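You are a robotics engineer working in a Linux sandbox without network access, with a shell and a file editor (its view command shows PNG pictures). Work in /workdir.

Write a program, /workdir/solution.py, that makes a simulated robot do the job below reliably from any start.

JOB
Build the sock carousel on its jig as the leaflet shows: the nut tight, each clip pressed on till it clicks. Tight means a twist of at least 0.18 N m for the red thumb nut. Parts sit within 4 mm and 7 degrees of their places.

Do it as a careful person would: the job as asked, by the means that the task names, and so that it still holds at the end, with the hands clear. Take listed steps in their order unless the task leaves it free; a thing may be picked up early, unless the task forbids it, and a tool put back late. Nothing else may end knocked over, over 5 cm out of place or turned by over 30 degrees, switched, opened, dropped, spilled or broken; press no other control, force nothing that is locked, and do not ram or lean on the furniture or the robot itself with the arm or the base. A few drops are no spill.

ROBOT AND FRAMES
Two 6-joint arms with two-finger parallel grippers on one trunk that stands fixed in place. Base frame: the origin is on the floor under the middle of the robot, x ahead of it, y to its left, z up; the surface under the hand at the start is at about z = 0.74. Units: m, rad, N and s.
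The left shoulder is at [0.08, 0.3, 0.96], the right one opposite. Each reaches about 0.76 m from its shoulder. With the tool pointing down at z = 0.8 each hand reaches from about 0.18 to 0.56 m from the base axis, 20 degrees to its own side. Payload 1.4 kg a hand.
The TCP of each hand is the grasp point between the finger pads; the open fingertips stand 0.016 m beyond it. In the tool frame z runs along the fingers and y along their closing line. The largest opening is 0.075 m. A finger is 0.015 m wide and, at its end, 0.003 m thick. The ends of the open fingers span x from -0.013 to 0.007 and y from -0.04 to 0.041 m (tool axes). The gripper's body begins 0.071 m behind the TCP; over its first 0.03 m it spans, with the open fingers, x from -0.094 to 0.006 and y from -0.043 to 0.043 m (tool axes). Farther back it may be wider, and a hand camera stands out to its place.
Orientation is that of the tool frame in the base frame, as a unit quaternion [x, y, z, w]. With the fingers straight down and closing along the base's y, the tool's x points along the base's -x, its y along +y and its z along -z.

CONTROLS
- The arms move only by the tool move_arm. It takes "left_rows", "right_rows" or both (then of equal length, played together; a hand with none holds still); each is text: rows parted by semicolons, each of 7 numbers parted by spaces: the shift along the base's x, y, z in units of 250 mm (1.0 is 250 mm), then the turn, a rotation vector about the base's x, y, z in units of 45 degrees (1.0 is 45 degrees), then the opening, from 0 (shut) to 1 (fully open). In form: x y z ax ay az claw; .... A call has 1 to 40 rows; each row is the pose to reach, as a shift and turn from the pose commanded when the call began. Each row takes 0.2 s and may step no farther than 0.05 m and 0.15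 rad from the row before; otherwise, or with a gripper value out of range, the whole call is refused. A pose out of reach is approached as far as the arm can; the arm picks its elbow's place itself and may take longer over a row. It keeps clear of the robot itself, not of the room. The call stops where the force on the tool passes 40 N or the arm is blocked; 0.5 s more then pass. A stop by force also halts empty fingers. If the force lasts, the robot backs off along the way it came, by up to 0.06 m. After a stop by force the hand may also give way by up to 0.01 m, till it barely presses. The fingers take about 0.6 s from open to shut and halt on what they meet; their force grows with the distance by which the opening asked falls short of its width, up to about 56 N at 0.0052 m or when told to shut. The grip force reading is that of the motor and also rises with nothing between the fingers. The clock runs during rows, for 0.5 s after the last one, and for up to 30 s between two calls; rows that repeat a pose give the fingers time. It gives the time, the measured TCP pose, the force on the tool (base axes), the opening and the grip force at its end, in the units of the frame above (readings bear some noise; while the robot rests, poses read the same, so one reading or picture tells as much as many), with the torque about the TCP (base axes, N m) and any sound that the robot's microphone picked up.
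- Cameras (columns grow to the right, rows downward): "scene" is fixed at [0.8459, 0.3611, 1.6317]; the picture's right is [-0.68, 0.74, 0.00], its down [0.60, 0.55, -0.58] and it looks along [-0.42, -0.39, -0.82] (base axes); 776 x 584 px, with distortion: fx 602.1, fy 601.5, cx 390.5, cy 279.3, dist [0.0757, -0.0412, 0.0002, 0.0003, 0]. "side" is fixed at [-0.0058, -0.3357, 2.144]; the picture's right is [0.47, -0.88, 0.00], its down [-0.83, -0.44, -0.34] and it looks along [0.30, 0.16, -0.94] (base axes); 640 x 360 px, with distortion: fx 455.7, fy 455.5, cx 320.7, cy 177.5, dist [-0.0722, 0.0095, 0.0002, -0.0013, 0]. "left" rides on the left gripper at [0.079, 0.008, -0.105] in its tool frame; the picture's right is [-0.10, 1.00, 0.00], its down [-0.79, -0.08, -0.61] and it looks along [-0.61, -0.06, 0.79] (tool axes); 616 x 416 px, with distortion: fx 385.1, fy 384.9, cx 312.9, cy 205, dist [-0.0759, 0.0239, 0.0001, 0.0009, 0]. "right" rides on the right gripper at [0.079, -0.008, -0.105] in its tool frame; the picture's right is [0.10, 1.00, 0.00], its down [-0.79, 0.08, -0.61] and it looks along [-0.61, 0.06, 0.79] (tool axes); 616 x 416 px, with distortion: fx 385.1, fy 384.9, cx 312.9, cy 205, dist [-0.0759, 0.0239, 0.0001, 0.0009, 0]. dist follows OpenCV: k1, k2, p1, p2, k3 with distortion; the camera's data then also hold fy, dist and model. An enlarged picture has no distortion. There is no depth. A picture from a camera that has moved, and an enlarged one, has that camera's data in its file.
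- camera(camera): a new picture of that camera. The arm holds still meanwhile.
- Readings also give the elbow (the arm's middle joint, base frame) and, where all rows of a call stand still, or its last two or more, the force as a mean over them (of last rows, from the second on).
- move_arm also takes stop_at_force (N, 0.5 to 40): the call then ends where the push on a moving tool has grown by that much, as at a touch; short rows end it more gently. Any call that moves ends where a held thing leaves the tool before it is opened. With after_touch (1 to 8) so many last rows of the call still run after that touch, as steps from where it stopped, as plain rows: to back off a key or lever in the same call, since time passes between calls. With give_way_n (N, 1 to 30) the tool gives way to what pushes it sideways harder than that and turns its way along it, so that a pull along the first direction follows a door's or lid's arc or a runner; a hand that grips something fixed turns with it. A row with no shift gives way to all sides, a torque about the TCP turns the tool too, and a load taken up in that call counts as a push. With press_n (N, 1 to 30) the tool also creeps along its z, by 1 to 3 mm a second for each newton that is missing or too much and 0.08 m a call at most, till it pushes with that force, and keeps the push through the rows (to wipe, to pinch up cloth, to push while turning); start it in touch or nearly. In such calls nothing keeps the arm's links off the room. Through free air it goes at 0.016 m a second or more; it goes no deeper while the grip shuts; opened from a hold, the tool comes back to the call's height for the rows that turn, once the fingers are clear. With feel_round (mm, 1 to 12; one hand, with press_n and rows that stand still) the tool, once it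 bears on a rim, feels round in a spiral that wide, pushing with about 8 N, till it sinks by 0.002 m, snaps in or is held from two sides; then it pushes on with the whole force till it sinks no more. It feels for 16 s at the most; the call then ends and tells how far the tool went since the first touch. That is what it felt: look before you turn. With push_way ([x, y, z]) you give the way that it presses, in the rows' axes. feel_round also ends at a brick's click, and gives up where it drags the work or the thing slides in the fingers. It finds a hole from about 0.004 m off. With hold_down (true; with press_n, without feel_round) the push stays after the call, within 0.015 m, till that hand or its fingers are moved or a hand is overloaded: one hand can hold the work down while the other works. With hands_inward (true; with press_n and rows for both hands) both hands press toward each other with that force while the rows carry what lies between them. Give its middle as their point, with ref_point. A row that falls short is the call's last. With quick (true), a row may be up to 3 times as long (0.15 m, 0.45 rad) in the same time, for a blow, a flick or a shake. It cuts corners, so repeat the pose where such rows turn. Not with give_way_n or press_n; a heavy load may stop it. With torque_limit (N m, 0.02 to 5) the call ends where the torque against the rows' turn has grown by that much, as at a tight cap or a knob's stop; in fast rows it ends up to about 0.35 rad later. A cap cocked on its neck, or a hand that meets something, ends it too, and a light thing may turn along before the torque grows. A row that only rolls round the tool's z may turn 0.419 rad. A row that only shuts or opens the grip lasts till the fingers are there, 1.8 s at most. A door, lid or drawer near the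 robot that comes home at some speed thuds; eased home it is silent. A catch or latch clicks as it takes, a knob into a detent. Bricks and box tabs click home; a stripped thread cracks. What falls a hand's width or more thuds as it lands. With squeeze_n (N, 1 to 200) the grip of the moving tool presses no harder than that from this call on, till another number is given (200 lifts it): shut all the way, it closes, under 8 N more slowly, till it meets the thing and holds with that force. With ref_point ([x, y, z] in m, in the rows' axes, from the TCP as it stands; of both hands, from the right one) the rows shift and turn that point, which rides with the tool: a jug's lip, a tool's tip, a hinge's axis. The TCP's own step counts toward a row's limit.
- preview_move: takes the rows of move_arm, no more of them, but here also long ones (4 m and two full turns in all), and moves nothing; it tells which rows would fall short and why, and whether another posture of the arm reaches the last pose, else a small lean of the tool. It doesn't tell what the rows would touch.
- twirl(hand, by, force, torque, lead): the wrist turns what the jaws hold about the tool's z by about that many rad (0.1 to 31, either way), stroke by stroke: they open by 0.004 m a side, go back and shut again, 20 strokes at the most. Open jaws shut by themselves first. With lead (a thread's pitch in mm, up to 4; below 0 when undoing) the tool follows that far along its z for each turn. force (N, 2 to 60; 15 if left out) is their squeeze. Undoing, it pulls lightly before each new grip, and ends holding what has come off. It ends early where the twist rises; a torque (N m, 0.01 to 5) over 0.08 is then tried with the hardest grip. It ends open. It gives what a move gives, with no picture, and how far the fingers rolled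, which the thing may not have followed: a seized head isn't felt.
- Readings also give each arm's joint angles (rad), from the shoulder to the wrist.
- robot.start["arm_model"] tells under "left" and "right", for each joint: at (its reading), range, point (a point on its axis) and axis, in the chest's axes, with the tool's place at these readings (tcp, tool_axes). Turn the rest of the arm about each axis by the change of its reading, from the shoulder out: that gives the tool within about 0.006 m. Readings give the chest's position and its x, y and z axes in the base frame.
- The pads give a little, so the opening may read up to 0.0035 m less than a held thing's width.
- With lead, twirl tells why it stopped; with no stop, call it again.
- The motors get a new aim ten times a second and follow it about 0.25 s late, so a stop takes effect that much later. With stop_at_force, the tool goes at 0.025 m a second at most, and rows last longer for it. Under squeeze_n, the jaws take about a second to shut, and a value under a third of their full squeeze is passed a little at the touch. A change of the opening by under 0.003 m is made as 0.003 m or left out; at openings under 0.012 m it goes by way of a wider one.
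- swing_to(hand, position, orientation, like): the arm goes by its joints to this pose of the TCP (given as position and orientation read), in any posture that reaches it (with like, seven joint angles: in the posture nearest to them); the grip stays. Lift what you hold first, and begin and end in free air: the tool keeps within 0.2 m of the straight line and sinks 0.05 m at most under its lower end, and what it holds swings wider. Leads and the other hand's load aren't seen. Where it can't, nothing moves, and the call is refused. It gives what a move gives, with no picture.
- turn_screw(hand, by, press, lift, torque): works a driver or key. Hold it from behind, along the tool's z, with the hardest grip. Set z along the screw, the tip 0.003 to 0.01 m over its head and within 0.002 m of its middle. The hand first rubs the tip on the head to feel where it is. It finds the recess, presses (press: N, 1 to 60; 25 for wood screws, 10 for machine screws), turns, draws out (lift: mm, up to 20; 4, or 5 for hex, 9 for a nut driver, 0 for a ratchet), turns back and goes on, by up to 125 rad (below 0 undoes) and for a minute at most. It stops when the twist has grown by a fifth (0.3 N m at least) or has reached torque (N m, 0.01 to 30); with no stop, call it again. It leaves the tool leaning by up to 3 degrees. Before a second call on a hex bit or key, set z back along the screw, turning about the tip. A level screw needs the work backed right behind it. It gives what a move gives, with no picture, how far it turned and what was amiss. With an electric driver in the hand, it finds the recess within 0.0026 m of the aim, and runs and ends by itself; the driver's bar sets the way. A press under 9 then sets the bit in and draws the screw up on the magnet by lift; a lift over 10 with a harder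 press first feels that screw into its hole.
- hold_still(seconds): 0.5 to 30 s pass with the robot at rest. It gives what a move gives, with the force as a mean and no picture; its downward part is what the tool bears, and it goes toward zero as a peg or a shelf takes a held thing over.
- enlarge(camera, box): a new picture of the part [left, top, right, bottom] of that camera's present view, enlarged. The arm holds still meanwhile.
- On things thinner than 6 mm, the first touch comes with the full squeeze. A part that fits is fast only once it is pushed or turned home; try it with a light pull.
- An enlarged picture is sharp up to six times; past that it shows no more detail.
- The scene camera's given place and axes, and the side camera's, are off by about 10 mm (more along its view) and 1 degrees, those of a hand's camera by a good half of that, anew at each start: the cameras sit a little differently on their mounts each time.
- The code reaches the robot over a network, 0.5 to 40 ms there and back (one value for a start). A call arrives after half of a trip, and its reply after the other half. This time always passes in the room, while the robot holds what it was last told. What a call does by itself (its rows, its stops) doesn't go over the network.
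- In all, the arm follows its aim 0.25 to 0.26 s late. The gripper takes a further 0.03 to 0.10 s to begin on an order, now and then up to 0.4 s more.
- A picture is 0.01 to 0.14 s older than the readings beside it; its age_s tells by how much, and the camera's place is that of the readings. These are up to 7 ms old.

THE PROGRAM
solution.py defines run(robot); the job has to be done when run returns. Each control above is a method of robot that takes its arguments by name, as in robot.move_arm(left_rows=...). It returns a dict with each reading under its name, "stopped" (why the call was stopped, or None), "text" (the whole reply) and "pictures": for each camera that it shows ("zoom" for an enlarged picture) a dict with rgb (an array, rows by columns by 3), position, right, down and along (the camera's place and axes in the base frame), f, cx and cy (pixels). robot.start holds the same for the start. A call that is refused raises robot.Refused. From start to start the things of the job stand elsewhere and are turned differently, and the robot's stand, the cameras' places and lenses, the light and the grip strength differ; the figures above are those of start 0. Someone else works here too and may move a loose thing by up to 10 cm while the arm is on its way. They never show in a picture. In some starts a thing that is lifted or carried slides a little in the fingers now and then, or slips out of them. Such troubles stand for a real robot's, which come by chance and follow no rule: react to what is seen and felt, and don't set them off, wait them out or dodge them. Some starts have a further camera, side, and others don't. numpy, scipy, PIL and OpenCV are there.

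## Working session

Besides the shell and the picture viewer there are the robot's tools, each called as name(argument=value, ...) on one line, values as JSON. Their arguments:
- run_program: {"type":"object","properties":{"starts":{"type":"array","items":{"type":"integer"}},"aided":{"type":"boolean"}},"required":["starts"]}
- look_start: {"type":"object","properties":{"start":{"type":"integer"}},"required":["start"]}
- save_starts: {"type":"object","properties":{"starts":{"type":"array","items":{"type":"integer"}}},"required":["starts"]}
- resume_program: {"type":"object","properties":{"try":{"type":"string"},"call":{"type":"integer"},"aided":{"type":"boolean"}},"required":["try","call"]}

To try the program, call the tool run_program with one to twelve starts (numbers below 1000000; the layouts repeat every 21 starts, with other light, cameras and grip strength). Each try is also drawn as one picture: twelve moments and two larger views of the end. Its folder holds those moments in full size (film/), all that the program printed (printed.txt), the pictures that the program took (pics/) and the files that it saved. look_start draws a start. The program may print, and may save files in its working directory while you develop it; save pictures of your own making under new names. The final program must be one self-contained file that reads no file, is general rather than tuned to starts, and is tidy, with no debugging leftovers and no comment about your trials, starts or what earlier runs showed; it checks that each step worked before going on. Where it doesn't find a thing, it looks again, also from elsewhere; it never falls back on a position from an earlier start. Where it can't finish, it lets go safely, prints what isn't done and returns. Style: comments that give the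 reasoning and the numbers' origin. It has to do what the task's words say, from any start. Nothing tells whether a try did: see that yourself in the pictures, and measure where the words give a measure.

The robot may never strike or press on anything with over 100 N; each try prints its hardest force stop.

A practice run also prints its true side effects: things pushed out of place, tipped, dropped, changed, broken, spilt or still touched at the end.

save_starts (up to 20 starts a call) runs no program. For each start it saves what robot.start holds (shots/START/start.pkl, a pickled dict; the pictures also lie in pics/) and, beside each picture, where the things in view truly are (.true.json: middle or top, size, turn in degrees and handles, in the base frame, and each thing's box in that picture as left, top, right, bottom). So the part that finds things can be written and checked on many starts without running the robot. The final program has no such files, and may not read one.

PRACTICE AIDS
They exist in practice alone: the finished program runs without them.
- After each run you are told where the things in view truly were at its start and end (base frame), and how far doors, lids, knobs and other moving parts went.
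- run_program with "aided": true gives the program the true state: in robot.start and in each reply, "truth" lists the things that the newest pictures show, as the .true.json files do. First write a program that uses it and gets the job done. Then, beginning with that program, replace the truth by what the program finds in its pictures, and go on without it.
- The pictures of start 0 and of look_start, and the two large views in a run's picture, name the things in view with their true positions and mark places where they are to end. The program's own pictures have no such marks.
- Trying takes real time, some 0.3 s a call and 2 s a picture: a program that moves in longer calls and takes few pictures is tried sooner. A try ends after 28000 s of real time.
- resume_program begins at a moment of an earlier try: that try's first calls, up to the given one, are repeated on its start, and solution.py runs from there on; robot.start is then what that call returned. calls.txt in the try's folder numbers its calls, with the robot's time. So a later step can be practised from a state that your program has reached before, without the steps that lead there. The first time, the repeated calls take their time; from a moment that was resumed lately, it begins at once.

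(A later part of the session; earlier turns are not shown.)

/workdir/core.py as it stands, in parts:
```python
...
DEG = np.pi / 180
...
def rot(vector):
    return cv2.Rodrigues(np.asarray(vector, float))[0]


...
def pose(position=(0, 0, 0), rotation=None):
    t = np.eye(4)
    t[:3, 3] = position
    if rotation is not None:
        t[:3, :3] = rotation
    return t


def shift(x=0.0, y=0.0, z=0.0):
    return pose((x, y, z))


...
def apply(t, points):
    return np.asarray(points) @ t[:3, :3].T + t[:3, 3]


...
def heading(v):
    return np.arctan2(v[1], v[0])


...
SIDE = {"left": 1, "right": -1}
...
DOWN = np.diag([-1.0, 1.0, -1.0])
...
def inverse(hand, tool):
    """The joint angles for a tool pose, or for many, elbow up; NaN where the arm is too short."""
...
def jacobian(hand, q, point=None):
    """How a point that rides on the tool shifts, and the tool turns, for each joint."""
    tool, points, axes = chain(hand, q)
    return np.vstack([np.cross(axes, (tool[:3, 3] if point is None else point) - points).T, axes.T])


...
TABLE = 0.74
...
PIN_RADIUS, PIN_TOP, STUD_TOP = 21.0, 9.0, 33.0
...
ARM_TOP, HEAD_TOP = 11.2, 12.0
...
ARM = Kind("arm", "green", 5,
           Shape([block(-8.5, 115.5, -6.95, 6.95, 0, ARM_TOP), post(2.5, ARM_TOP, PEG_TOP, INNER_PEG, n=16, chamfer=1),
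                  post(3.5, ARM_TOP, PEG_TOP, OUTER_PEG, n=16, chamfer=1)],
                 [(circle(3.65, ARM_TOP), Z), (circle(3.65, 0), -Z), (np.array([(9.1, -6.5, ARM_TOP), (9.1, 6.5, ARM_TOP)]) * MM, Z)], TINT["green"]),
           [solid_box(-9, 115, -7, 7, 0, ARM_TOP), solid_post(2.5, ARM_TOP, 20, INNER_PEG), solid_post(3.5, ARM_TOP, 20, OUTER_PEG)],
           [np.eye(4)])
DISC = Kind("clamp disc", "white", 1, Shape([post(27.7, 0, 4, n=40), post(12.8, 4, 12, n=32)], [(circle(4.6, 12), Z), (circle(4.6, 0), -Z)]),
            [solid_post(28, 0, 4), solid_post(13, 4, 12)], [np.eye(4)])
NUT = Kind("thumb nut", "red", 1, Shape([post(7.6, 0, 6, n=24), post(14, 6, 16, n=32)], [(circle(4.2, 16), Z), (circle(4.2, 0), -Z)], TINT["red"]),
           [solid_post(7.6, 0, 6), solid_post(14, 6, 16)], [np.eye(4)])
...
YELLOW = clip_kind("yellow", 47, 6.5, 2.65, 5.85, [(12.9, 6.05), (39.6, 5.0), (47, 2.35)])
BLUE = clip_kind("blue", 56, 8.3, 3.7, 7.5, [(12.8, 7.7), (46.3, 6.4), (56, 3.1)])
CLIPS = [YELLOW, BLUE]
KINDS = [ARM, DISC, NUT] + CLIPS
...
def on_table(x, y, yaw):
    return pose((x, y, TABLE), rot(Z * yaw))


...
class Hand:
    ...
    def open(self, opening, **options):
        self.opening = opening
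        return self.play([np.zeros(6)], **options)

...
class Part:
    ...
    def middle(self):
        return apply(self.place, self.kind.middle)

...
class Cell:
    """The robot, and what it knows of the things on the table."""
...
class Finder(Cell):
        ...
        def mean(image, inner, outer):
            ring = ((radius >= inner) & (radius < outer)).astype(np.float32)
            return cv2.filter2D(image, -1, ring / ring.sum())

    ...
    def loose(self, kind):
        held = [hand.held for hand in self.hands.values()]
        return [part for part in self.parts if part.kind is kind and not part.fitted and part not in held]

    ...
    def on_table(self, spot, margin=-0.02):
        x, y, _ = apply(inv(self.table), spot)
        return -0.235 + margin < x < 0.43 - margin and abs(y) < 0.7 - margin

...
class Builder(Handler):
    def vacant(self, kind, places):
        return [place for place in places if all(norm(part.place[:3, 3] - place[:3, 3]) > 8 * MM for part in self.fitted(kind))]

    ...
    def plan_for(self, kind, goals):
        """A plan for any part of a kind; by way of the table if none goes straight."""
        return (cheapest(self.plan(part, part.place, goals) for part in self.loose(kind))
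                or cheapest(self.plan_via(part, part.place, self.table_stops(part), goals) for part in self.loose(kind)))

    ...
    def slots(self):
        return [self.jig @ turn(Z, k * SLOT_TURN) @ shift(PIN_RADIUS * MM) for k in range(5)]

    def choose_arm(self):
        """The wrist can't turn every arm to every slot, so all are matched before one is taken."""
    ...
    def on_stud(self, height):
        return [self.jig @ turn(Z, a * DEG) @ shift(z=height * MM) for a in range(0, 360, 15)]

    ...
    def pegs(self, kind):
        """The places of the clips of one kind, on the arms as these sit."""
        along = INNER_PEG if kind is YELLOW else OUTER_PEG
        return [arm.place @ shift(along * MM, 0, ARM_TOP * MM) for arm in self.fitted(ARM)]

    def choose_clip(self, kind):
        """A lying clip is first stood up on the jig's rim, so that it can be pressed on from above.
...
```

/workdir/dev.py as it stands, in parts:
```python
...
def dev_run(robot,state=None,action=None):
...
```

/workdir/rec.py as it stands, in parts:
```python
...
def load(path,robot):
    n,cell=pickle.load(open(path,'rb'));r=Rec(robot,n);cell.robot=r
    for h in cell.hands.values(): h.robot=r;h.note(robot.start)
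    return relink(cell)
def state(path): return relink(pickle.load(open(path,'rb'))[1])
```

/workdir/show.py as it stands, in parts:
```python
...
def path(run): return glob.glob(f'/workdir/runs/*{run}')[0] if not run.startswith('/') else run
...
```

run_program(starts=[0,1,3,8,13,18])

```text
start 0: the program ran to its end; ended at 371 s after 258 calls; force stops 0; side effects: none; picture: runs/024_start0/film.png
truly, at the start (base frame, m): carousel arm middle [0.434, 0.199, 0.75], turned 5.0 degrees; carousel arm middle [0.537, 0.332, 0.75], turned -11.0 degrees; carousel arm middle [0.607, 0.035, 0.75], turned -87.0 degrees; carousel arm middle [0.379, 0.094, 0.75], turned -87.0 degrees; carousel arm middle [0.385, 0.268, 0.75], turned -34.0 degrees; clamp disc middle [0.618, 0.261, 0.746], turned 115.0 degrees; red thumb nut middle [0.516, 0.119, 0.748], turned 167.0 degrees; yellow sock clip middle [0.361, -0.33, 0.758], turned 73.0 degrees; yellow sock clip middle [0.316, -0.515, 0.746], turned -21.0 degrees; yellow sock clip middle [0.406, -0.431, 0.758], turned 133.0 degrees; yellow sock clip middle [0.272, -0.455, 0.746], turned 54.0 degrees; yellow sock clip middle [0.526, -0.336, 0.758], turned -19.0 degrees; blue sock clip middle [0.477, -0.512, 0.748], turned -100.0 degrees; blue sock clip middle [0.453, -0.486, 0.748], turned 69.0 degrees; blue sock clip middle [0.354, -0.279, 0.748], turned 44.0 degrees; blue sock clip middle [0.611, -0.252, 0.748], turned -55.0 degrees
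truly, at the end (base frame, m): carousel arm middle [0.486, -0.03, 0.83], turned 72.0 degrees; carousel arm middle [0.537, -0.1, 0.83], turned 1.0 degrees; carousel arm middle [0.607, 0.035, 0.75], turned -87.0 degrees; carousel arm middle [0.404, -0.058, 0.83], turned 145.0 degrees; carousel arm middle [0.487, -0.17, 0.83], turned -72.0 degrees; clamp disc middle [0.618, 0.261, 0.746], turned 115.0 degrees; red thumb nut middle [0.516, 0.119, 0.748], turned 167.0 degrees; yellow sock clip middle [0.361, -0.33, 0.758], turned 73.0 degrees; yellow sock clip middle [0.316, -0.515, 0.746], turned -21.0 degrees; yellow sock clip middle [0.406, -0.431, 0.758], turned 133.0 degrees; yellow sock clip middle [0.272, -0.455, 0.746], turned 54.0 degrees; yellow sock clip middle [0.526, -0.336, 0.758], turned -19.0 degrees; blue sock clip middle [0.477, -0.512, 0.748], turned -100.0 degrees; blue sock clip middle [0.453, -0.486, 0.748], turned 69.0 degrees; blue sock clip middle [0.354, -0.279, 0.748], turned 44.0 degrees; blue sock clip middle [0.611, -0.252, 0.748], turned -55.0 degrees
[4, 0, 0, 0, 0] 258 calls, wall 548 cpu 38 ["143 the arm doesn't go on", '214 no arm can be reached', '220 no arm can be reached', '224 no arm can be reached', '245 no arm can be reached', '248 no arm can be reached', '252 no arm can be reached', '254 no arm can be reached']

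start 1: the program ran to its end; ended at 294 s after 159 calls; force stops 0; side effects: none; picture: runs/024_start1/film.png
truly, at the start (base frame, m): carousel arm middle [0.299, 0.226, 0.75], turned -39.0 degrees; carousel arm middle [0.486, 0.536, 0.75], turned 127.0 degrees; carousel arm middle [0.037, 0.61, 0.75], turned 163.0 degrees; carousel arm middle [0.275, 0.702, 0.75], turned -2.0 degrees; carousel arm middle [0.241, 0.398, 0.75], turned 52.0 degrees; clamp disc middle [0.325, 0.492, 0.746], turned 9.0 degrees; red thumb nut middle [0.174, 0.63, 0.748], turned -80.0 degrees; yellow sock clip middle [0.32, 0.157, 0.746], turned 45.0 degrees; yellow sock clip middle [0.444, 0.119, 0.746], turned 129.0 degrees; yellow sock clip middle [0.648, 0.155, 0.758], turned 91.0 degrees; yellow sock clip middle [0.673, 0.003, 0.746], turned 64.0 degrees; yellow sock clip middle [0.649, -0.022, 0.746], turned 89.0 degrees; blue sock clip middle [0.754, 0.178, 0.748], turned -78.0 degrees; blue sock clip middle [0.577, -0.083, 0.748], turned -170.0 degrees; blue sock clip middle [0.549, 0.139, 0.76], turned -60.0 degrees; blue sock clip middle [0.631, 0.372, 0.748], turned -133.0 degrees
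truly, at the end (base frame, m): carousel arm middle [0.299, 0.226, 0.75], turned -39.0 degrees; carousel arm middle [0.366, 0.395, 0.83], turned 117.0 degrees; carousel arm middle [0.388, 0.255, 0.83], turned -99.0 degrees; carousel arm middle [0.452, 0.38, 0.83], turned 46.0 degrees; carousel arm middle [0.241, 0.398, 0.75], turned 52.0 degrees; clamp disc middle [0.325, 0.492, 0.746], turned 9.0 degrees; red thumb nut middle [0.174, 0.63, 0.748], turned -80.0 degrees; yellow sock clip middle [0.32, 0.157, 0.746], turned 45.0 degrees; yellow sock clip middle [0.444, 0.119, 0.746], turned 129.0 degrees; yellow sock clip middle [0.648, 0.155, 0.758], turned 91.0 degrees; yellow sock clip middle [0.673, 0.003, 0.746], turned 64.0 degrees; yellow sock clip middle [0.649, -0.022, 0.746], turned 89.0 degrees; blue sock clip middle [0.754, 0.178, 0.748], turned -78.0 degrees; blue sock clip middle [0.577, -0.083, 0.748], turned -170.0 degrees; blue sock clip middle [0.549, 0.139, 0.76], turned -60.0 degrees; blue sock clip middle [0.631, 0.372, 0.748], turned -133.0 degrees
[3, 0, 0, 0, 0] 159 calls, wall 431 cpu 70 ['137 no arm can be reached', '143 no arm can be reached', '145 no arm can be reached', '147 no arm can be reached', '149 no arm can be reached', '151 no arm can be reached', '153 no arm can be reached', '157 no arm can be reached']

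start 3: the program ran to its end; ended at 338 s after 175 calls; force stops 0; side effects: none; picture: runs/024_start3/film.png
truly, at the start (base frame, m): carousel arm middle [0.353, 0.239, 0.75], turned 179.0 degrees; carousel arm middle [0.322, 0.042, 0.75], turned -89.0 degrees; carousel arm middle [0.63, 0.099, 0.75], turned 32.0 degrees; carousel arm middle [0.431, 0.444, 0.75], turned 88.0 degrees; carousel arm middle [0.531, 0.481, 0.75], turned 40.0 degrees; clamp disc middle [0.48, 0.24, 0.746], turned -125.0 degrees; red thumb nut middle [0.677, 0.27, 0.748], turned -111.0 degrees; yellow sock clip middle [0.498, -0.13, 0.746], turned 21.0 degrees; yellow sock clip middle [0.331, -0.056, 0.746], turned 109.0 degrees; yellow sock clip middle [0.375, -0.332, 0.747], turned -1.0 degrees; yellow sock clip middle [0.426, -0.104, 0.746], turned 148.0 degrees; yellow sock clip middle [0.604, -0.195, 0.746], turned -87.0 degrees; blue sock clip middle [0.272, -0.07, 0.748], turned -94.0 degrees; blue sock clip middle [0.393, -0.237, 0.76], turned 52.0 degrees; blue sock clip middle [0.314, -0.217, 0.76], turned 144.0 degrees; blue sock clip middle [0.62, -0.07, 0.748], turned 178.0 degrees
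truly, at the end (base frame, m): carousel arm middle [0.405, 0.094, 0.83], turned 144.0 degrees; carousel arm middle [0.322, 0.042, 0.75], turned -89.0 degrees; carousel arm middle [0.63, 0.099, 0.75], turned 32.0 degrees; carousel arm middle [0.405, 0.006, 0.83], turned -144.0 degrees; carousel arm middle [0.488, 0.12, 0.83], turned 72.0 degrees; clamp disc middle [0.48, 0.24, 0.746], turned -125.0 degrees; red thumb nut middle [0.677, 0.27, 0.748], turned -111.0 degrees; yellow sock clip middle [0.498, -0.13, 0.746], turned 21.0 degrees; yellow sock clip middle [0.331, -0.056, 0.746], turned 109.0 degrees; yellow sock clip middle [0.375, -0.332, 0.747], turned -1.0 degrees; yellow sock clip middle [0.426, -0.104, 0.746], turned 148.0 degrees; yellow sock clip middle [0.604, -0.195, 0.746], turned -87.0 degrees; blue sock clip middle [0.272, -0.07, 0.748], turned -94.0 degrees; blue sock clip middle [0.393, -0.237, 0.76], turned 52.0 degrees; blue sock clip middle [0.314, -0.217, 0.76], turned 144.0 degrees; blue sock clip middle [0.62, -0.07, 0.748], turned 178.0 degrees
[3, 0, 0, 0, 0] 175 calls, wall 503 cpu 67 ['155 no arm can be reached', '158 no arm can be reached', '160 no arm can be reached', '162 no arm can be reached', '164 no arm can be reached', '169 no arm can be reached', '171 no arm can be reached', '173 no arm can be reached']

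start 8: the program ran to its end; ended at 331 s after 198 calls; force stops 0; side effects: none; picture: runs/024_start8/film.png
truly, at the start (base frame, m): carousel arm middle [0.599, -0.073, 0.75], turned 110.0 degrees; carousel arm middle [0.4, 0.026, 0.75], turned 161.0 degrees; carousel arm middle [0.497, 0.251, 0.75], turned -163.0 degrees; carousel arm middle [0.558, 0.32, 0.75], turned -14.0 degrees; carousel arm middle [0.315, 0.177, 0.75], turned -1.0 degrees; clamp disc middle [0.577, 0.084, 0.746], turned -14.0 degrees; red thumb nut middle [0.232, 0.064, 0.748], turned -62.0 degrees; yellow sock clip middle [0.284, -0.078, 0.746], turned -123.0 degrees; yellow sock clip middle [0.47, -0.41, 0.758], turned 14.0 degrees; yellow sock clip middle [0.241, -0.339, 0.746], turned 85.0 degrees; yellow sock clip middle [0.355, -0.282, 0.746], turned 136.0 degrees; yellow sock clip middle [0.527, -0.567, 0.746], turned -173.0 degrees; blue sock clip middle [0.221, -0.284, 0.748], turned 100.0 degrees; blue sock clip middle [0.366, -0.414, 0.76], turned 73.0 degrees; blue sock clip middle [0.515, -0.424, 0.76], turned 180.0 degrees; blue sock clip middle [0.585, -0.237, 0.748], turned -88.0 degrees
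truly, at the end (base frame, m): carousel arm middle [0.599, -0.073, 0.75], turned 110.0 degrees; carousel arm middle [0.437, -0.221, 0.83], turned -72.0 degrees; carousel arm middle [0.437, -0.08, 0.83], turned 72.0 degrees; carousel arm middle [0.488, -0.152, 0.83], turned 0.0 degrees; carousel arm middle [0.355, -0.106, 0.83], turned 144.0 degrees; clamp disc middle [0.577, 0.084, 0.746], turned -14.0 degrees; red thumb nut middle [0.232, 0.064, 0.748], turned -62.0 degrees; yellow sock clip middle [0.284, -0.078, 0.746], turned -123.0 degrees; yellow sock clip middle [0.47, -0.41, 0.758], turned 14.0 degrees; yellow sock clip middle [0.241, -0.339, 0.746], turned 85.0 degrees; yellow sock clip middle [0.355, -0.282, 0.746], turned 136.0 degrees; yellow sock clip middle [0.527, -0.567, 0.746], turned -173.0 degrees; blue sock clip middle [0.221, -0.284, 0.748], turned 100.0 degrees; blue sock clip middle [0.366, -0.414, 0.76], turned 73.0 degrees; blue sock clip middle [0.515, -0.424, 0.76], turned 180.0 degrees; blue sock clip middle [0.585, -0.237, 0.748], turned -88.0 degrees
[4, 0, 0, 0, 0] 198 calls, wall 476 cpu 41 ['124 no arm can be reached', '133 no arm can be reached', '173 no arm can be reached', '175 no arm can be reached', '179 no arm can be reached', '181 no arm can be reached', '183 no arm can be reached', '185 no arm can be reached']

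start 13: the program ran to its end; ended at 905 s after 563 calls; force stops 0; side effects: none; picture: runs/024_start13/film.png
truly, at the start (base frame, m): carousel arm middle [0.492, 0.067, 0.75], turned -137.0 degrees; carousel arm middle [0.447, 0.204, 0.75], turned 99.0 degrees; carousel arm middle [0.29, 0.238, 0.75], turned 22.0 degrees; carousel arm middle [0.196, 0.091, 0.75], turned 57.0 degrees; carousel arm middle [0.321, 0.324, 0.75], turned -2.0 degrees; clamp disc middle [0.29, 0.088, 0.746], turned 97.0 degrees; red thumb nut middle [0.361, 0.066, 0.748], turned 135.0 degrees; yellow sock clip middle [0.318, -0.403, 0.758], turned -132.0 degrees; yellow sock clip middle [0.497, -0.333, 0.754], turned 5.0 degrees; yellow sock clip middle [0.404, -0.445, 0.758], turned -145.0 degrees; yellow sock clip middle [0.235, -0.394, 0.758], turned 62.0 degrees; yellow sock clip middle [0.198, -0.52, 0.746], turned 108.0 degrees; blue sock clip middle [0.26, -0.469, 0.755], turned -91.0 degrees; blue sock clip middle [0.31, -0.329, 0.76], turned 3.0 degrees; blue sock clip middle [0.448, -0.305, 0.748], turned 104.0 degrees; blue sock clip middle [0.384, -0.381, 0.76], turned -82.0 degrees
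truly, at the end (base frame, m): carousel arm middle [0.304, -0.056, 0.83], turned 144.0 degrees; carousel arm middle [0.439, -0.101, 0.83], turned 0.0 degrees; carousel arm middle [0.386, -0.17, 0.83], turned -72.0 degrees; carousel arm middle [0.388, -0.03, 0.83], turned 72.0 degrees; carousel arm middle [0.305, -0.144, 0.83], turned -143.0 degrees; clamp disc middle [0.364, -0.1, 0.838], turned 97.0 degrees; red thumb nut middle [0.364, -0.1, 0.852], turned 53.0 degrees; yellow sock clip middle [0.307, -0.142, 0.856], turned 38.0 degrees; yellow sock clip middle [0.497, -0.333, 0.754], turned 5.0 degrees; yellow sock clip middle [0.437, -0.101, 0.856], turned 0.0 degrees; yellow sock clip middle [0.306, -0.057, 0.856], turned -35.0 degrees; yellow sock clip middle [0.387, -0.032, 0.856], turned -107.0 degrees; blue sock clip middle [0.26, -0.469, 0.755], turned -91.0 degrees; blue sock clip middle [0.31, -0.329, 0.76], turned 3.0 degrees; blue sock clip middle [0.448, -0.305, 0.748], turned 104.0 degrees; blue sock clip middle [0.384, -0.381, 0.76], turned -82.0 degrees
[5, 1, 1, 4, 0] 563 calls, wall 1519 cpu 112 ['164 no arm can be reached', '530 no yellow clip can be reached', '535 no yellow clip can be reached', '537 no yellow clip can be reached', '542 no yellow clip can be reached', '547 no yellow clip can be reached', '549 no yellow clip can be reached', '551 no yellow clip can be reached']

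start 18: the program ran to its end; ended at 1037 s after 604 calls; force stops 0; side effects: none; picture: runs/024_start18/film.png
truly, at the start (base frame, m): carousel arm middle [0.514, 0.142, 0.75], turned 42.0 degrees; carousel arm middle [0.538, -0.144, 0.75], turned -93.0 degrees; carousel arm middle [0.293, 0.174, 0.75], turned -115.0 degrees; carousel arm middle [0.227, 0.423, 0.75], turned -3.0 degrees; carousel arm middle [0.472, 0.26, 0.75], turned -169.0 degrees; clamp disc middle [0.232, 0.059, 0.746], turned 35.0 degrees; red thumb nut middle [0.187, 0.261, 0.748], turned -128.0 degrees; yellow sock clip middle [0.492, -0.275, 0.746], turned 35.0 degrees; yellow sock clip middle [0.199, -0.31, 0.746], turned 33.0 degrees; yellow sock clip middle [0.234, -0.292, 0.746], turned 133.0 degrees; yellow sock clip middle [0.175, -0.397, 0.746], turned 97.0 degrees; yellow sock clip middle [0.272, -0.421, 0.758], turned 50.0 degrees; blue sock clip middle [0.347, -0.368, 0.76], turned -139.0 degrees; blue sock clip middle [0.18, -0.132, 0.748], turned 160.0 degrees; blue sock clip middle [0.358, -0.269, 0.748], turned -62.0 degrees; blue sock clip middle [0.441, -0.45, 0.76], turned -173.0 degrees
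truly, at the end (base frame, m): carousel arm middle [0.303, -0.14, 0.83], turned -145.0 degrees; carousel arm middle [0.387, -0.169, 0.83], turned -71.0 degrees; carousel arm middle [0.439, -0.1, 0.83], turned -1.0 degrees; carousel arm middle [0.387, -0.027, 0.83], turned 73.0 degrees; carousel arm middle [0.304, -0.054, 0.83], turned 145.0 degrees; clamp disc middle [0.363, -0.098, 0.838], turned 31.0 degrees; red thumb nut middle [0.364, -0.098, 0.852], turned -54.0 degrees; yellow sock clip middle [0.387, -0.167, 0.856], turned -70.0 degrees; yellow sock clip middle [0.199, -0.31, 0.746], turned 33.0 degrees; yellow sock clip middle [0.387, -0.03, 0.856], turned -107.0 degrees; yellow sock clip middle [0.175, -0.397, 0.746], turned 97.0 degrees; yellow sock clip middle [0.437, -0.1, 0.856], turned 179.0 degrees; blue sock clip middle [0.347, -0.368, 0.76], turned -139.0 degrees; blue sock clip middle [0.18, -0.132, 0.748], turned 160.0 degrees; blue sock clip middle [0.358, -0.269, 0.748], turned -62.0 degrees; blue sock clip middle [0.441, -0.45, 0.76], turned -173.0 degrees
[5, 1, 1, 3, 0] 604 calls, wall 1702 cpu 122 ['185 no arm can be reached', "398 a yellow clip doesn't click", '469 no yellow clip can be reached', '528 no yellow clip can be reached', '540 no yellow clip can be reached', '549 no yellow clip can be reached', '558 no yellow clip can be reached', '583 no yellow clip can be reached']
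```

```bash
cd /workdir; ls runs/024_start0; grep -v -E ' (tap|more|held|target|seen|pin|take) ' runs/024_start0/trace.txt | head -70
```

```text
calls.txt
end.pkl
film
film.png
log.pkl
pics
printed.txt
solution.py
state101.pkl
state143.pkl
state172.pkl
state191.pkl
state212.pkl
state214.pkl
state220.pkl
state224.pkl
state245.pkl
state248.pkl
state252.pkl
state254.pkl
state83.pkl
trace.txt
trouble143.pkl
trouble214.pkl
trouble220.pkl
trouble224.pkl
trouble245.pkl
trouble248.pkl
trouble252.pkl
trouble254.pkl
trouble256.pkl
views.pkl
44 fixed 0.723 0.67 [ 466.5 -100.2  820. ]
83 step arm sim 133 wall 181 cpu 16
83 plan arm True 0.263 right -48 [14.9 -0.1 15.9] 0.03 [436.3 200.2 749.3] [473.  -80.3 820. ]
101 arm 0.326 0.983 [-2.2 -0.1  0. ]
101 step arm sim 155 wall 213 cpu 18
101 plan arm True 0.284 left -48 [14.9  0.1 16.3] 0.03 [538.4 335.6 749.7] [ 487.5 -100.2  820. ]
143 TROUBLE the arm doesn't go on
143 step arm sim 204 wall 292 cpu 20
147 set [ 3.8 -1.9  0.9 -0.3 -0.9 -0.1] -3.5 [-0.8  0.6  2.6]
150 plan arm True 0.285 left -48 [14.9  0.  16.5] 0.03 [500. 200. 750.] [ 487.5 -100.2  820. ]
172 arm 0.336 0.983 [-1.6 -0.2  1.3]
172 step arm sim 237 wall 351 cpu 22
172 plan arm True 0.552 left -42 [15.6  0.  16.4] 0.03 [383.6 271.4 750.1] [ 473.1 -120.2  820. ]
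191 arm 0.519 0.981 [-0.9  0.3  0.2]
191 step arm sim 266 wall 395 cpu 24
191 plan arm True 0.998 right -12 [38.6  0.  17.7] 0.03 [376.7  96.7 749.5] [449.5 -87.9 820. ]
212 arm 0.59 0.996 [-1.1  0.2  0.7]
212 step arm sim 293 wall 436 cpu 26
212 plan arm False 0.646 left -6 [21.4  0.  17. ] 0.03 [424.1 243.5 750. ] [333.7 106.8 740. ]
214 TROUBLE no arm can be reached
214 step arm sim 296 wall 442 cpu 27
220 TROUBLE no arm can be reached
220 step arm sim 305 wall 456 cpu 29
224 TROUBLE no arm can be reached
224 step arm sim 312 wall 466 cpu 30
245 TROUBLE no arm can be reached
245 step arm sim 349 wall 517 cpu 33
248 TROUBLE no arm can be reached
248 step arm sim 357 wall 527 cpu 34
252 TROUBLE no arm can be reached
252 step arm sim 363 wall 536 cpu 35
254 TROUBLE no arm can be reached
254 step arm sim 365 wall 541 cpu 36
256 TROUBLE no arm can be reached
```

View /workdir/runs/024_start0/film.png

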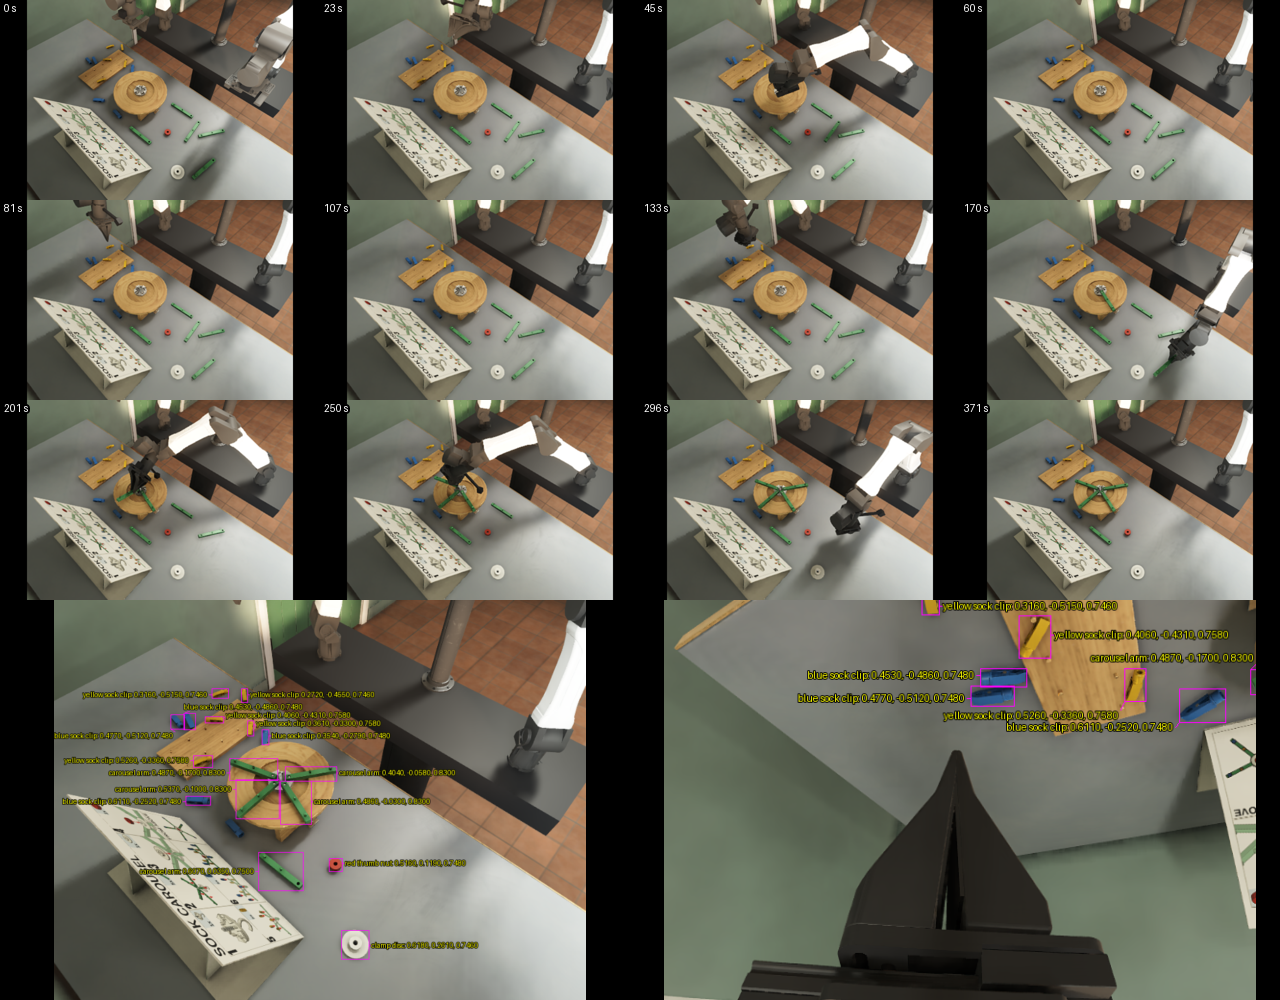

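```bash
cd /workdir; cat det.py | head -60; python - <<'E'
import pickle
T=pickle.load(open('alltruth.pkl','rb'))
print(type(T),list(T)[:30] if isinstance(T,dict) else len(T))
t=T[0]
print(type(t))
import pprint;pprint.pprint(t,width=220,compact=True)
L=pickle.load(open('layout.pkl','rb'));print(type(L)); print(str(L)[:1500])
E
```

```text
from dev import *
import time,sys
T=pickle.load(open('alltruth.pkl','rb'))
def lengthwise(part): return heading(part.place[:3, 2 if part.kind in CLIPS else 0])
def compare(c,s):
    out=[];used=[]
    for t in T[s]:
        k={'car':ARM,'cla':DISC,'red':NUT,'yel':YELLOW,'blu':BLUE}[t['name'][:3]];P=[p for p in c.parts if p.kind is k]
        p=min(P,key=lambda p:norm(p.middle-t['centre']),default=None)
        if p is None or norm(p.middle-t['centre'])>.02: out.append(f"MISSING {t['name'][:3]} {t['centre']}");continue
        used.append(p);d=(p.middle-t['centre'])*1e3;o=f"{t['name'][0]}({d[0]:.0f},{d[1]:.0f},{d[2]:.0f})"
        if not k.round: o+=f"{wrap(lengthwise(p)-t['yaw']*DEG)/DEG:.0f}"
        if k in CLIPS: o+=f"/{np.degrees(np.arccos(p.place[2,2])):.0f}{'s' if abs(p.place[2,1])>.7 else ''}:{t['tilt']}"
        out.append(o)
    print(s,*out,'EXTRA',[(p.kind.name,p.middle.round(2)) for p in c.parts if p not in used])
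if __name__=='__main__':
  Cell.trace=lambda *a:None
  for s in(1,2,3,13,18):
    VS,log=pickle.load(open(f'runs/006_start{s}/log.pkl','rb'));c=pickle.load(open(f'runs/006_start{s}/state.pkl','rb'))[1];c.__class__=Builder;c.table=None
    for t,v,_ in VS: full(v).pose=c.calibration.camera(v)
    b0,sb0=find_board([v for t,v,_ in VS if t!='cal'],c.jig[:3,3])
    c.board,sb=find_board([v for t,v,_ in VS if t=='fix']+[v for t,v,_ in VS if t=='cal'][::2],c.jig[:3,3]);c.table=pose((*c.jig[:2,3],TABLE),c.board[:3,:3])
    print(sb0,sb,gap(b0,c.board)/([MM]*3+[DEG]*3))
    t0=time.time()
    for t,v,_ in VS:
        if t=='sur': c.observe(v)
    print(time.time()-t0,len(VS));compare(c,s)
<class 'dict'> [0, 1, 2, 3, 4, 5, 6, 7, 8, 9, 10, 11, 12, 13, 14, 15, 16, 17, 18, 19]
<class 'list'>
[{'box': [204, 78, 254, 179], 'centre': [0.434, 0.199, 0.75], 'foot_top_z': [0.74, 0.76], 'name': 'carousel arm', 'size': [0.124, 0.014, 0.02], 'tilt': 0, 'yaw': 5.0},
 {'box': [341, 149, 368, 230], 'centre': [0.537, 0.332, 0.75], 'foot_top_z': [0.74, 0.76], 'name': 'carousel arm', 'size': [0.124, 0.014, 0.02], 'tilt': 0, 'yaw': -11.0},
 {'box': [108, 242, 138, 259], 'centre': [0.607, 0.035, 0.75], 'foot_top_z': [0.74, 0.76], 'name': 'carousel arm', 'size': [0.124, 0.014, 0.02], 'tilt': 0, 'yaw': -87.0},
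 {'box': [66, 80, 181, 116], 'centre': [0.379, 0.094, 0.75], 'foot_top_z': [0.74, 0.76], 'name': 'carousel arm', 'size': [0.124, 0.014, 0.02], 'tilt': 0, 'yaw': -87.0},
 {'box': [257, 26, 322, 136], 'centre': [0.385, 0.268, 0.75], 'foot_top_z': [0.74, 0.76], 'name': 'carousel arm', 'size': [0.124, 0.014, 0.02], 'tilt': 0, 'yaw': -34.0},
 {'box': [285, 224, 324, 253], 'centre': [0.618, 0.261, 0.746], 'foot_top_z': [0.74, 0.752], 'name': 'clamp disc', 'size': [0.056, 0.053, 0.012], 'tilt': 0, 'yaw': 115.0},
 {'box': [173, 186, 189, 204], 'centre': [0.516, 0.119, 0.748], 'foot_top_z': [0.74, 0.756], 'name': 'red thumb nut', 'size': [0.028, 0.028, 0.016], 'tilt': 0, 'yaw': 167.0},
 {'centre': [0.361, -0.33, 0.758], 'foot_top_z': [0.75, 0.766], 'name': 'yellow sock clip', 'size': [0.014, 0.014, 0.047], 'tilt': 93, 'yaw': 73.0},
 {'centre': [0.316, -0.515, 0.746], 'foot_top_z': [0.738, 0.754], 'name': 'yellow sock clip', 'size': [0.014, 0.014, 0.047], 'tilt': 93, 'yaw': -21.0},
 {'centre': [0.406, -0.431, 0.758], 'foot_top_z': [0.75, 0.766], 'name': 'yellow sock clip', 'size': [0.014, 0.014, 0.047], 'tilt': 93, 'yaw': 133.0},
 {'centre': [0.272, -0.455, 0.746], 'foot_top_z': [0.738, 0.754], 'name': 'yellow sock clip', 'size': [0.014, 0.014, 0.047], 'tilt': 93, 'yaw': 54.0},
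 {'centre': [0.526, -0.336, 0.758], 'foot_top_z': [0.75, 0.766], 'name': 'yellow sock clip', 'size': [0.014, 0.014, 0.047], 'tilt': 93, 'yaw': -19.0},
 {'centre': [0.477, -0.512, 0.748], 'foot_top_z': [0.738, 0.758], 'name': 'blue sock clip', 'size': [0.017, 0.017, 0.056], 'tilt': 93, 'yaw': -100.0},
 {'centre': [0.453, -0.486, 0.748], 'foot_top_z': [0.738, 0.758], 'name': 'blue sock clip', 'size': [0.017, 0.017, 0.056], 'tilt': 93, 'yaw': 69.0},
 {'centre': [0.354, -0.279, 0.748], 'foot_top_z': [0.738, 0.758], 'name': 'blue sock clip', 'size': [0.017, 0.017, 0.056], 'tilt': 93, 'yaw': 44.0},
 {'centre': [0.611, -0.252, 0.748], 'foot_top_z': [0.738, 0.758], 'name': 'blue sock clip', 'size': [0.017, 0.017, 0.056], 'tilt': 93, 'yaw': -55.0}]
<class 'dict'>
{0: (array([ 0.472, -0.12 ,  0.82 ]), array([[ 9.99999973e-01,  2.32080868e-04,  0.00000000e+00,
         6.84614330e-01],
       [-2.32080868e-04,  9.99999973e-01,  0.00000000e+00,
        -4.34680256e-02],
       [ 0.00000000e+00,  0.00000000e+00,  1.00000000e+00,
         7.40000000e-01],
       [ 0.00000000e+00,  0.00000000e+00,  0.00000000e+00,
         1.00000000e+00]]), array([[ 0.99996855, -0.00793149,  0.        ,  0.45299093],
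       [ 0.00793149,  0.99996855,  0.        , -0.40148315],
       [ 0.        ,  0.        ,  1.        ,  0.74      ],
       [ 0.        ,  0.        ,  0.        ,  1.        ]])), 1: (array([0.404, 0.336, 0.82 ]), array([[ 0.85075447, -0.52556335,  0.        ,  0.57143203],
       [ 0.52556335,  0.85075447,  0.        ,  0.58130488],
       [ 0.        ,  0.        ,  1.        ,  0.74      ],
       [ 0.        ,  0.        ,  0.        ,  1.        ]]), array([[ 0.73077471, -0.68261872,  0.        ,  0.62088586],
       [ 0.68261872,  0.73077471,  0.        ,  0.07643677],
       [ 0.        ,  0.        ,  1.        ,  0.74      ],
       [ 0.        ,  0.        ,  0.        ,  1.        ]])), 2: (array([0.352, 0.052, 0.82 ]), array([[ 0.98056096, -0.19621466,  0.        ,  0.6099625 ],
       [ 0.19621466,  0.98056096,  0.        , -0.06683815],
       [ 0.        ,  0.        ,  1.        ,  0.74      ],
       [ 0.        ,  0.        ,  0.        ,  1.        ]]), array([[ 0.99998791,  0.00491786,  0.        ,  0.33232373],
     
```

```bash
cd /workdir; cat > sim.py <<'E'
# offline planning test on true layouts
from dev import *
import rec,sys,time
T=pickle.load(open('alltruth.pkl','rb'));L=pickle.load(open('layout.pkl','rb'))
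KK={'car':ARM,'cla':DISC,'red':NUT,'yel':YELLOW,'blu':BLUE}
Cell.trace=lambda *a:None
def make(s,seed=0,err=True):
    c=rec.state('/workdir/runs/024_start0/state83.pkl');c.parts=[];rng=np.random.default_rng(seed+100*s)
    cal=c.calibration;cal.x=cal.mean.copy();cal.sightings=[]
    if err:
        for h in SIDE:
            f=cal.SLOTS[h].start;e=rng.normal(size=6)*np.array([.3,.3,.3,2.5,2,3])*DEG;cal.x[f:f+6]=e
            u=pose((.4,.25*SIDE[h],.85),DOWN);cal.x[f+30:f+33]-=jacobian(h,inverse(h,u))[:3]@e
    jig,leaf,board=L[s];yaw=heading(board[:3,0]);cal.jig_guess=pose(jig,rot(Z*yaw))
    c.leaflet,c.board=leaf,board;c.table=pose((*jig[:2],TABLE),board[:3,:3])
    for t in T[s]:
        k=KK[t['name'][:3]];x,y,z=t['centre']
        if k in CLIPS:
            R=rot(Z*t['yaw']*DEG)@rot(Y*t['tilt']*DEG)@(rot(Z*np.pi/2) if t['tilt']==91 else np.eye(3))
            p=pose((x,y,z),R)@pose(-k.middle)
            low=apply(p,k.shape.corners)[:,2].min()
            if t['tilt'] in(91,93): p[2,3]+=(TABLE if low<TABLE+.006 else TABLE+.012)-low
        else: p=on_table(x,y,t['yaw']*DEG)@k.rests[0]
        c.parts.append(Part(k,p))
    for h in c.hands.values(): h.q=Cell.PARKED.copy()
    return c
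def desc(plan): 
    return f"{plan.hand.name[0]}{plan.cost:.1f}"+('' if plan.final else '>')
def fit_all(c,kind):
    for p in c.loose(kind):
        if kind is ARM: p.place=c.vacant(ARM,c.slots())[0]
        elif kind in CLIPS: p.place=c.vacant(kind,c.pegs(kind))[0]
        else: p.place=c.on_stud(12 if kind is DISC else 24)[0]
        p.fitted=True
def simulate(s,seed=0):
    c=make(s,seed);out=[];t0=time.time();bad=0
    for kind in KINDS:
        o=[];n=0
        while c.loose(kind) and n<20:
            n+=1
            plan=(c.choose_arm() if kind is ARM else c.choose_clip(kind) if kind in CLIPS else c.plan_for(kind,c.on_stud(HEAD_TOP if kind is DISC else STUD_TOP)))
            if plan is None: break
            o.append(desc(plan));plan.part.place=plan.goal;plan.part.fitted=plan.final;c.last_seen=plan.goal[:3,3]
            if kind is NUT and plan.final: plan.part.place=shift(z=-.009)@plan.goal
        for p in c.loose(kind): o.append(f"FAIL({p.middle[0]:.3f},{p.middle[1]:.3f},{p.middle[2]:.3f} {heading(p.place[:3,:3]@kind.length)/DEG:.0f})");bad+=1
        fit_all(c,kind);out.append(kind.name[:3]+' '+' '.join(o))
    print(s,f'bad {bad} {time.time()-t0:.0f}s jig',c.jig[:2,3].round(3),' | '.join(out),flush=True)
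if __name__=='__main__':
    for s in map(int,sys.argv[2:]): simulate(s,int(sys.argv[1]))
E
export OMP_NUM_THREADS=1; (python sim.py 0 0 1 2 3 4 5 6 7 8 9 > v/s0.txt 2>&1 & python sim.py 0 10 11 12 13 14 15 16 17 18 19 > v/s1.txt 2>&1; wait); cat v/s0.txt v/s1.txt
```

```text
0 bad 1 21s jig [ 0.472 -0.12 ] arm l0.2 r0.4 r0.9 l1.3 l2.0> r0.6 | cla l0.1 | thu l0.3> r0.3 | yel r0.8> r0.0 r0.0> r0.0 r0.0> r0.0 r3.0> r0.1 r0.0> l0.1> r0.1 | blu r0.8> r0.0 r0.1> r0.0 r0.2> r0.1> r0.1 FAIL(0.611,-0.252,0.747 -55)
1 bad 7 31s jig [0.404 0.336] arm l0.0 l0.0 l0.0 FAIL(0.299,0.226,0.750 -39) FAIL(0.241,0.398,0.750 52) | cla l0.0 | thu l0.0 | yel l0.0> r0.0> l0.0 l0.0> r0.0> l0.0 FAIL(0.648,0.155,0.758 91) FAIL(0.673,0.003,0.746 64) FAIL(0.649,-0.022,0.746 89) | blu l1.9> l0.0 l0.0> r0.0> l0.0 FAIL(0.754,0.178,0.747 -78) FAIL(0.631,0.372,0.747 -133)
2 bad 2 23s jig [0.352 0.052] arm l0.0 l0.1 l0.6 l0.6 l0.8> l0.0 | cla l0.0 | thu l0.1> l0.0 | yel r0.0> l0.0 r0.3> l0.0 r0.1> l0.0 r1.2> r0.0> l0.0 FAIL(0.178,-0.096,0.746 103) | blu r0.3> l0.0 r0.3> l0.0 r0.3> l0.0 FAIL(0.178,-0.334,0.747 47)
3 bad 6 64s jig [0.48 0.04] arm l0.0 l0.1 l0.6 FAIL(0.322,0.042,0.750 -89) FAIL(0.630,0.099,0.750 32) | cla l0.0 | thu l1.5> l1.3 | yel r0.2> r0.0> l0.0 r0.1> r0.0> l0.0 FAIL(0.375,-0.332,0.746 -1) FAIL(0.426,-0.104,0.746 148) FAIL(0.604,-0.195,0.746 -87) | blu l0.0> r0.0 r0.1> l0.0 r0.0> l0.0 FAIL(0.620,-0.070,0.747 178)
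4 bad 2 37s jig [0.48  0.292] arm l0.0 l0.0 l0.1 l0.6 FAIL(0.607,0.346,0.750 -97) | cla l0.0 | thu l0.2> l0.0 | yel l0.2> l0.0 l0.1> l0.0 r0.2> l0.0 l0.1> r0.0> l0.0 r0.1> r0.0> l0.0 | blu l0.0> r0.0> l0.0 r0.0> r0.0> l0.0 l0.3> l0.1> l0.0 FAIL(0.291,0.287,0.747 149)
5 bad 2 17s jig [0.404 0.056] arm l0.0 l0.0 l0.0 l0.6 l0.7 | cla l0.0 | thu l0.0 | yel r0.4> l0.0 r0.3> l0.0 r0.0> l0.0 FAIL(0.360,-0.081,0.746 153) FAIL(0.572,-0.023,0.746 98) | blu l0.7> l0.0 r0.1> l0.0 r0.3> l0.0 r0.1> r0.0
6 bad 1 10s jig [0.456 0.   ] arm l0.0 l0.1 l0.1 l0.6 l0.7 | cla l0.0 | thu l0.7> r0.7 | yel r0.5> l0.0 r0.3> r0.0 r0.1> r0.0 r0.1> l0.0 r0.1> r0.1 | blu r0.2> l0.0 r0.1> r0.0 r1.0> r0.1 FAIL(0.609,-0.057,0.747 164)
7 bad 0 33s jig [ 0.468 -0.108] arm r0.1 l0.2 l0.2 l0.7 l1.0> r0.7 | cla r0.0 | thu l0.1> r0.1 | yel r0.1> r0.0 r0.4> r0.0 r0.0> r0.0 r0.3> l0.1> r0.1 r0.0> l0.1> r0.1 | blu r0.1> r0.0 r0.0> l0.0 r0.1> r0.0 r0.1> l0.1> l0.1
8 bad 3 44s jig [ 0.412 -0.156] arm r0.1 l0.6 l0.7 r0.9 l2.0 | cla l0.1 | thu r0.0 | yel r0.4> r0.0 r0.1> r0.0 r0.8> l0.0> r0.0 FAIL(0.284,-0.078,0.746 -123) FAIL(0.355,-0.282,0.746 136) | blu r0.4> r0.0 r0.4> r0.0 r0.1> l0.5> r0.0 FAIL(0.585,-0.237,0.747 -88)
9 bad 0 27s jig [0.424 0.   ] arm r0.1 l0.3 l0.6 l0.6 l0.6 | cla l0.0 | thu l0.1 | yel r0.1> r0.0 r0.8> l0.0 r0.1> r0.0 r0.0> r0.0 l0.2> l0.1> r0.1 | blu r0.0> l0.0 l1.0> l0.0 l0.5> r0.0 l0.4> r0.0
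10 bad 2 22s jig [ 0.444 -0.02 ] arm l0.0 l0.1 l0.1 l0.6 l0.6 | cla l0.0 | thu l0.1 | yel r1.1> l0.0 r0.0> l0.0 r0.1> r0.0 r0.1> r0.0 r0.1> r0.1> r0.1 | blu r0.3> l0.0 r0.0> r0.0> l0.0 FAIL(0.606,-0.056,0.747 -52) FAIL(0.511,-0.374,0.747 -5)
11 bad 1 36s jig [0.456 0.1  ] arm l0.0 l0.0 l0.6 l0.6 FAIL(0.631,0.191,0.750 21) | cla l0.0 | thu l0.0 | yel r0.0> l0.0 r0.3> l0.0 r0.1> l0.0 l1.8> l0.1> l0.1 r0.1> r0.1> l0.1 | blu r0.1> r0.0 r0.1> l0.0 r0.0> r0.0> l0.0 r0.2> r0.1> r0.1
12 bad 2 30s jig [ 0.424 -0.032] arm l0.1 l0.1 l0.1 l0.6 l0.6 | cla l0.0 | thu r0.0 | yel r0.1> r0.0 r0.0> l0.0 r0.0> r0.0 r0.1> r0.0> l0.0 FAIL(0.566,-0.132,0.746 -29) | blu r0.1> r0.0 r0.0> l0.0 l0.5> l0.8> l0.0 FAIL(0.235,-0.106,0.747 -126)
13 bad 13 50s jig [0.652 0.724] arm l1.6 FAIL(0.492,0.067,0.750 -137) FAIL(0.290,0.238,0.750 22) FAIL(0.196,0.091,0.750 57) FAIL(0.321,0.324,0.750 -2) | cla FAIL(0.290,0.088,0.746 97) | thu FAIL(0.361,0.066,0.748 135) | yel r1.3> l1.1 r1.0> l0.0> l0.0> l0.0> l0.0> l0.0> l0.0> l0.0> l0.0> l0.0> l0.0> l0.0> l0.0> l0.0> l0.0> l0.0> l0.0> l0.0> FAIL(0.500,0.360,0.746 90) FAIL(0.497,-0.333,0.754 5) FAIL(0.235,-0.394,0.758 62) FAIL(0.198,-0.520,0.746 108) | blu r1.2> l0.6> l0.2 FAIL(0.310,-0.329,0.759 3) FAIL(0.448,-0.305,0.748 104) FAIL(0.384,-0.381,0.759 -82)
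14 bad 2 31s jig [ 0.436 -0.016] arm l0.1 l0.6 l0.7 l1.0 FAIL(0.660,0.312,0.750 -78) | cla l0.2 | thu r0.1> r0.0 | yel r0.8> r0.0 r0.0> l0.0 r0.0> r0.0 r0.4> r0.0> l0.0 FAIL(0.628,-0.129,0.746 109) | blu r0.6> l0.0 r0.1> r0.0 r0.0> r0.0 r0.1> r0.1> l0.0
15 bad 2 26s jig [0.476 0.1  ] arm l0.0 l0.1 l0.6 l0.6 l0.7 | cla l0.2 | thu l0.0 | yel r0.0> l0.0 r0.1> l0.0 l0.1> l0.0> l0.0 r0.0> r0.1> l0.1 FAIL(0.562,-0.037,0.746 -41) | blu r0.1> l0.0 r0.1> l0.0 r0.1> l0.0 FAIL(0.649,0.022,0.747 93)
16 bad 3 16s jig [ 0.42  -0.168] arm r0.6 r0.7 l0.7 l0.8 r1.4 | cla r0.0 | thu r0.5 | yel r0.0> r0.0 r0.3> r0.0 FAIL(0.275,-0.311,0.746 28) FAIL(0.304,-0.244,0.746 -66) FAIL(0.602,-0.204,0.746 -26) | blu r0.1> r0.0 r0.0> r0.0 r0.1> r0.0 r0.1> r0.0
17 bad 3 29s jig [0.468 0.016] arm l0.0 l0.1 l0.6 l0.6 l1.8 | cla l0.0 | thu FAIL(0.300,0.346,0.748 -165) | yel r0.0> l0.0 r0.0> r0.0 r0.0> r0.0> l0.0 r0.9> l0.0> r0.0 r0.0> r0.1> l0.1 | blu r0.2> l0.0 r0.0> r0.0 FAIL(0.601,-0.258,0.755 3) FAIL(0.463,-0.202,0.747 31)
18 bad 3 46s jig [ 0.36 -0.1 ] arm r0.1 l0.6 r0.7 l0.8 l0.8 | cla r0.0 | thu l0.1> r0.0 | yel r0.0> r0.0 r0.0> r0.0> r0.0 r0.7> r0.0> r0.0 FAIL(0.199,-0.310,0.746 33) FAIL(0.175,-0.397,0.746 97) | blu r0.0> r0.0 r0.1> r0.0 r0.1> r0.0 FAIL(0.180,-0.132,0.747 160)
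19 bad 1 24s jig [0.412 0.068] arm l0.0 l0.0 l0.6 l0.6 l1.9 | cla l0.1 | thu l0.0 | yel r0.5> l0.0 r0.9> l0.0 r0.0> l0.0 r0.8> r0.0> l0.0 FAIL(0.607,0.019,0.746 -172) | blu r0.1> l0.0 r0.7> l0.0 r0.4> l0.0 r0.1> r0.0
```

```bash
cd /workdir; cat > solution.py <<'E'
import sys,os
os.environ['OMP_NUM_THREADS']='1'
sys.path.insert(0,'/workdir')
from dev import *
def run(robot):
    dev_run(robot,action=lambda c:None)
E
```

```text
(no output)
```

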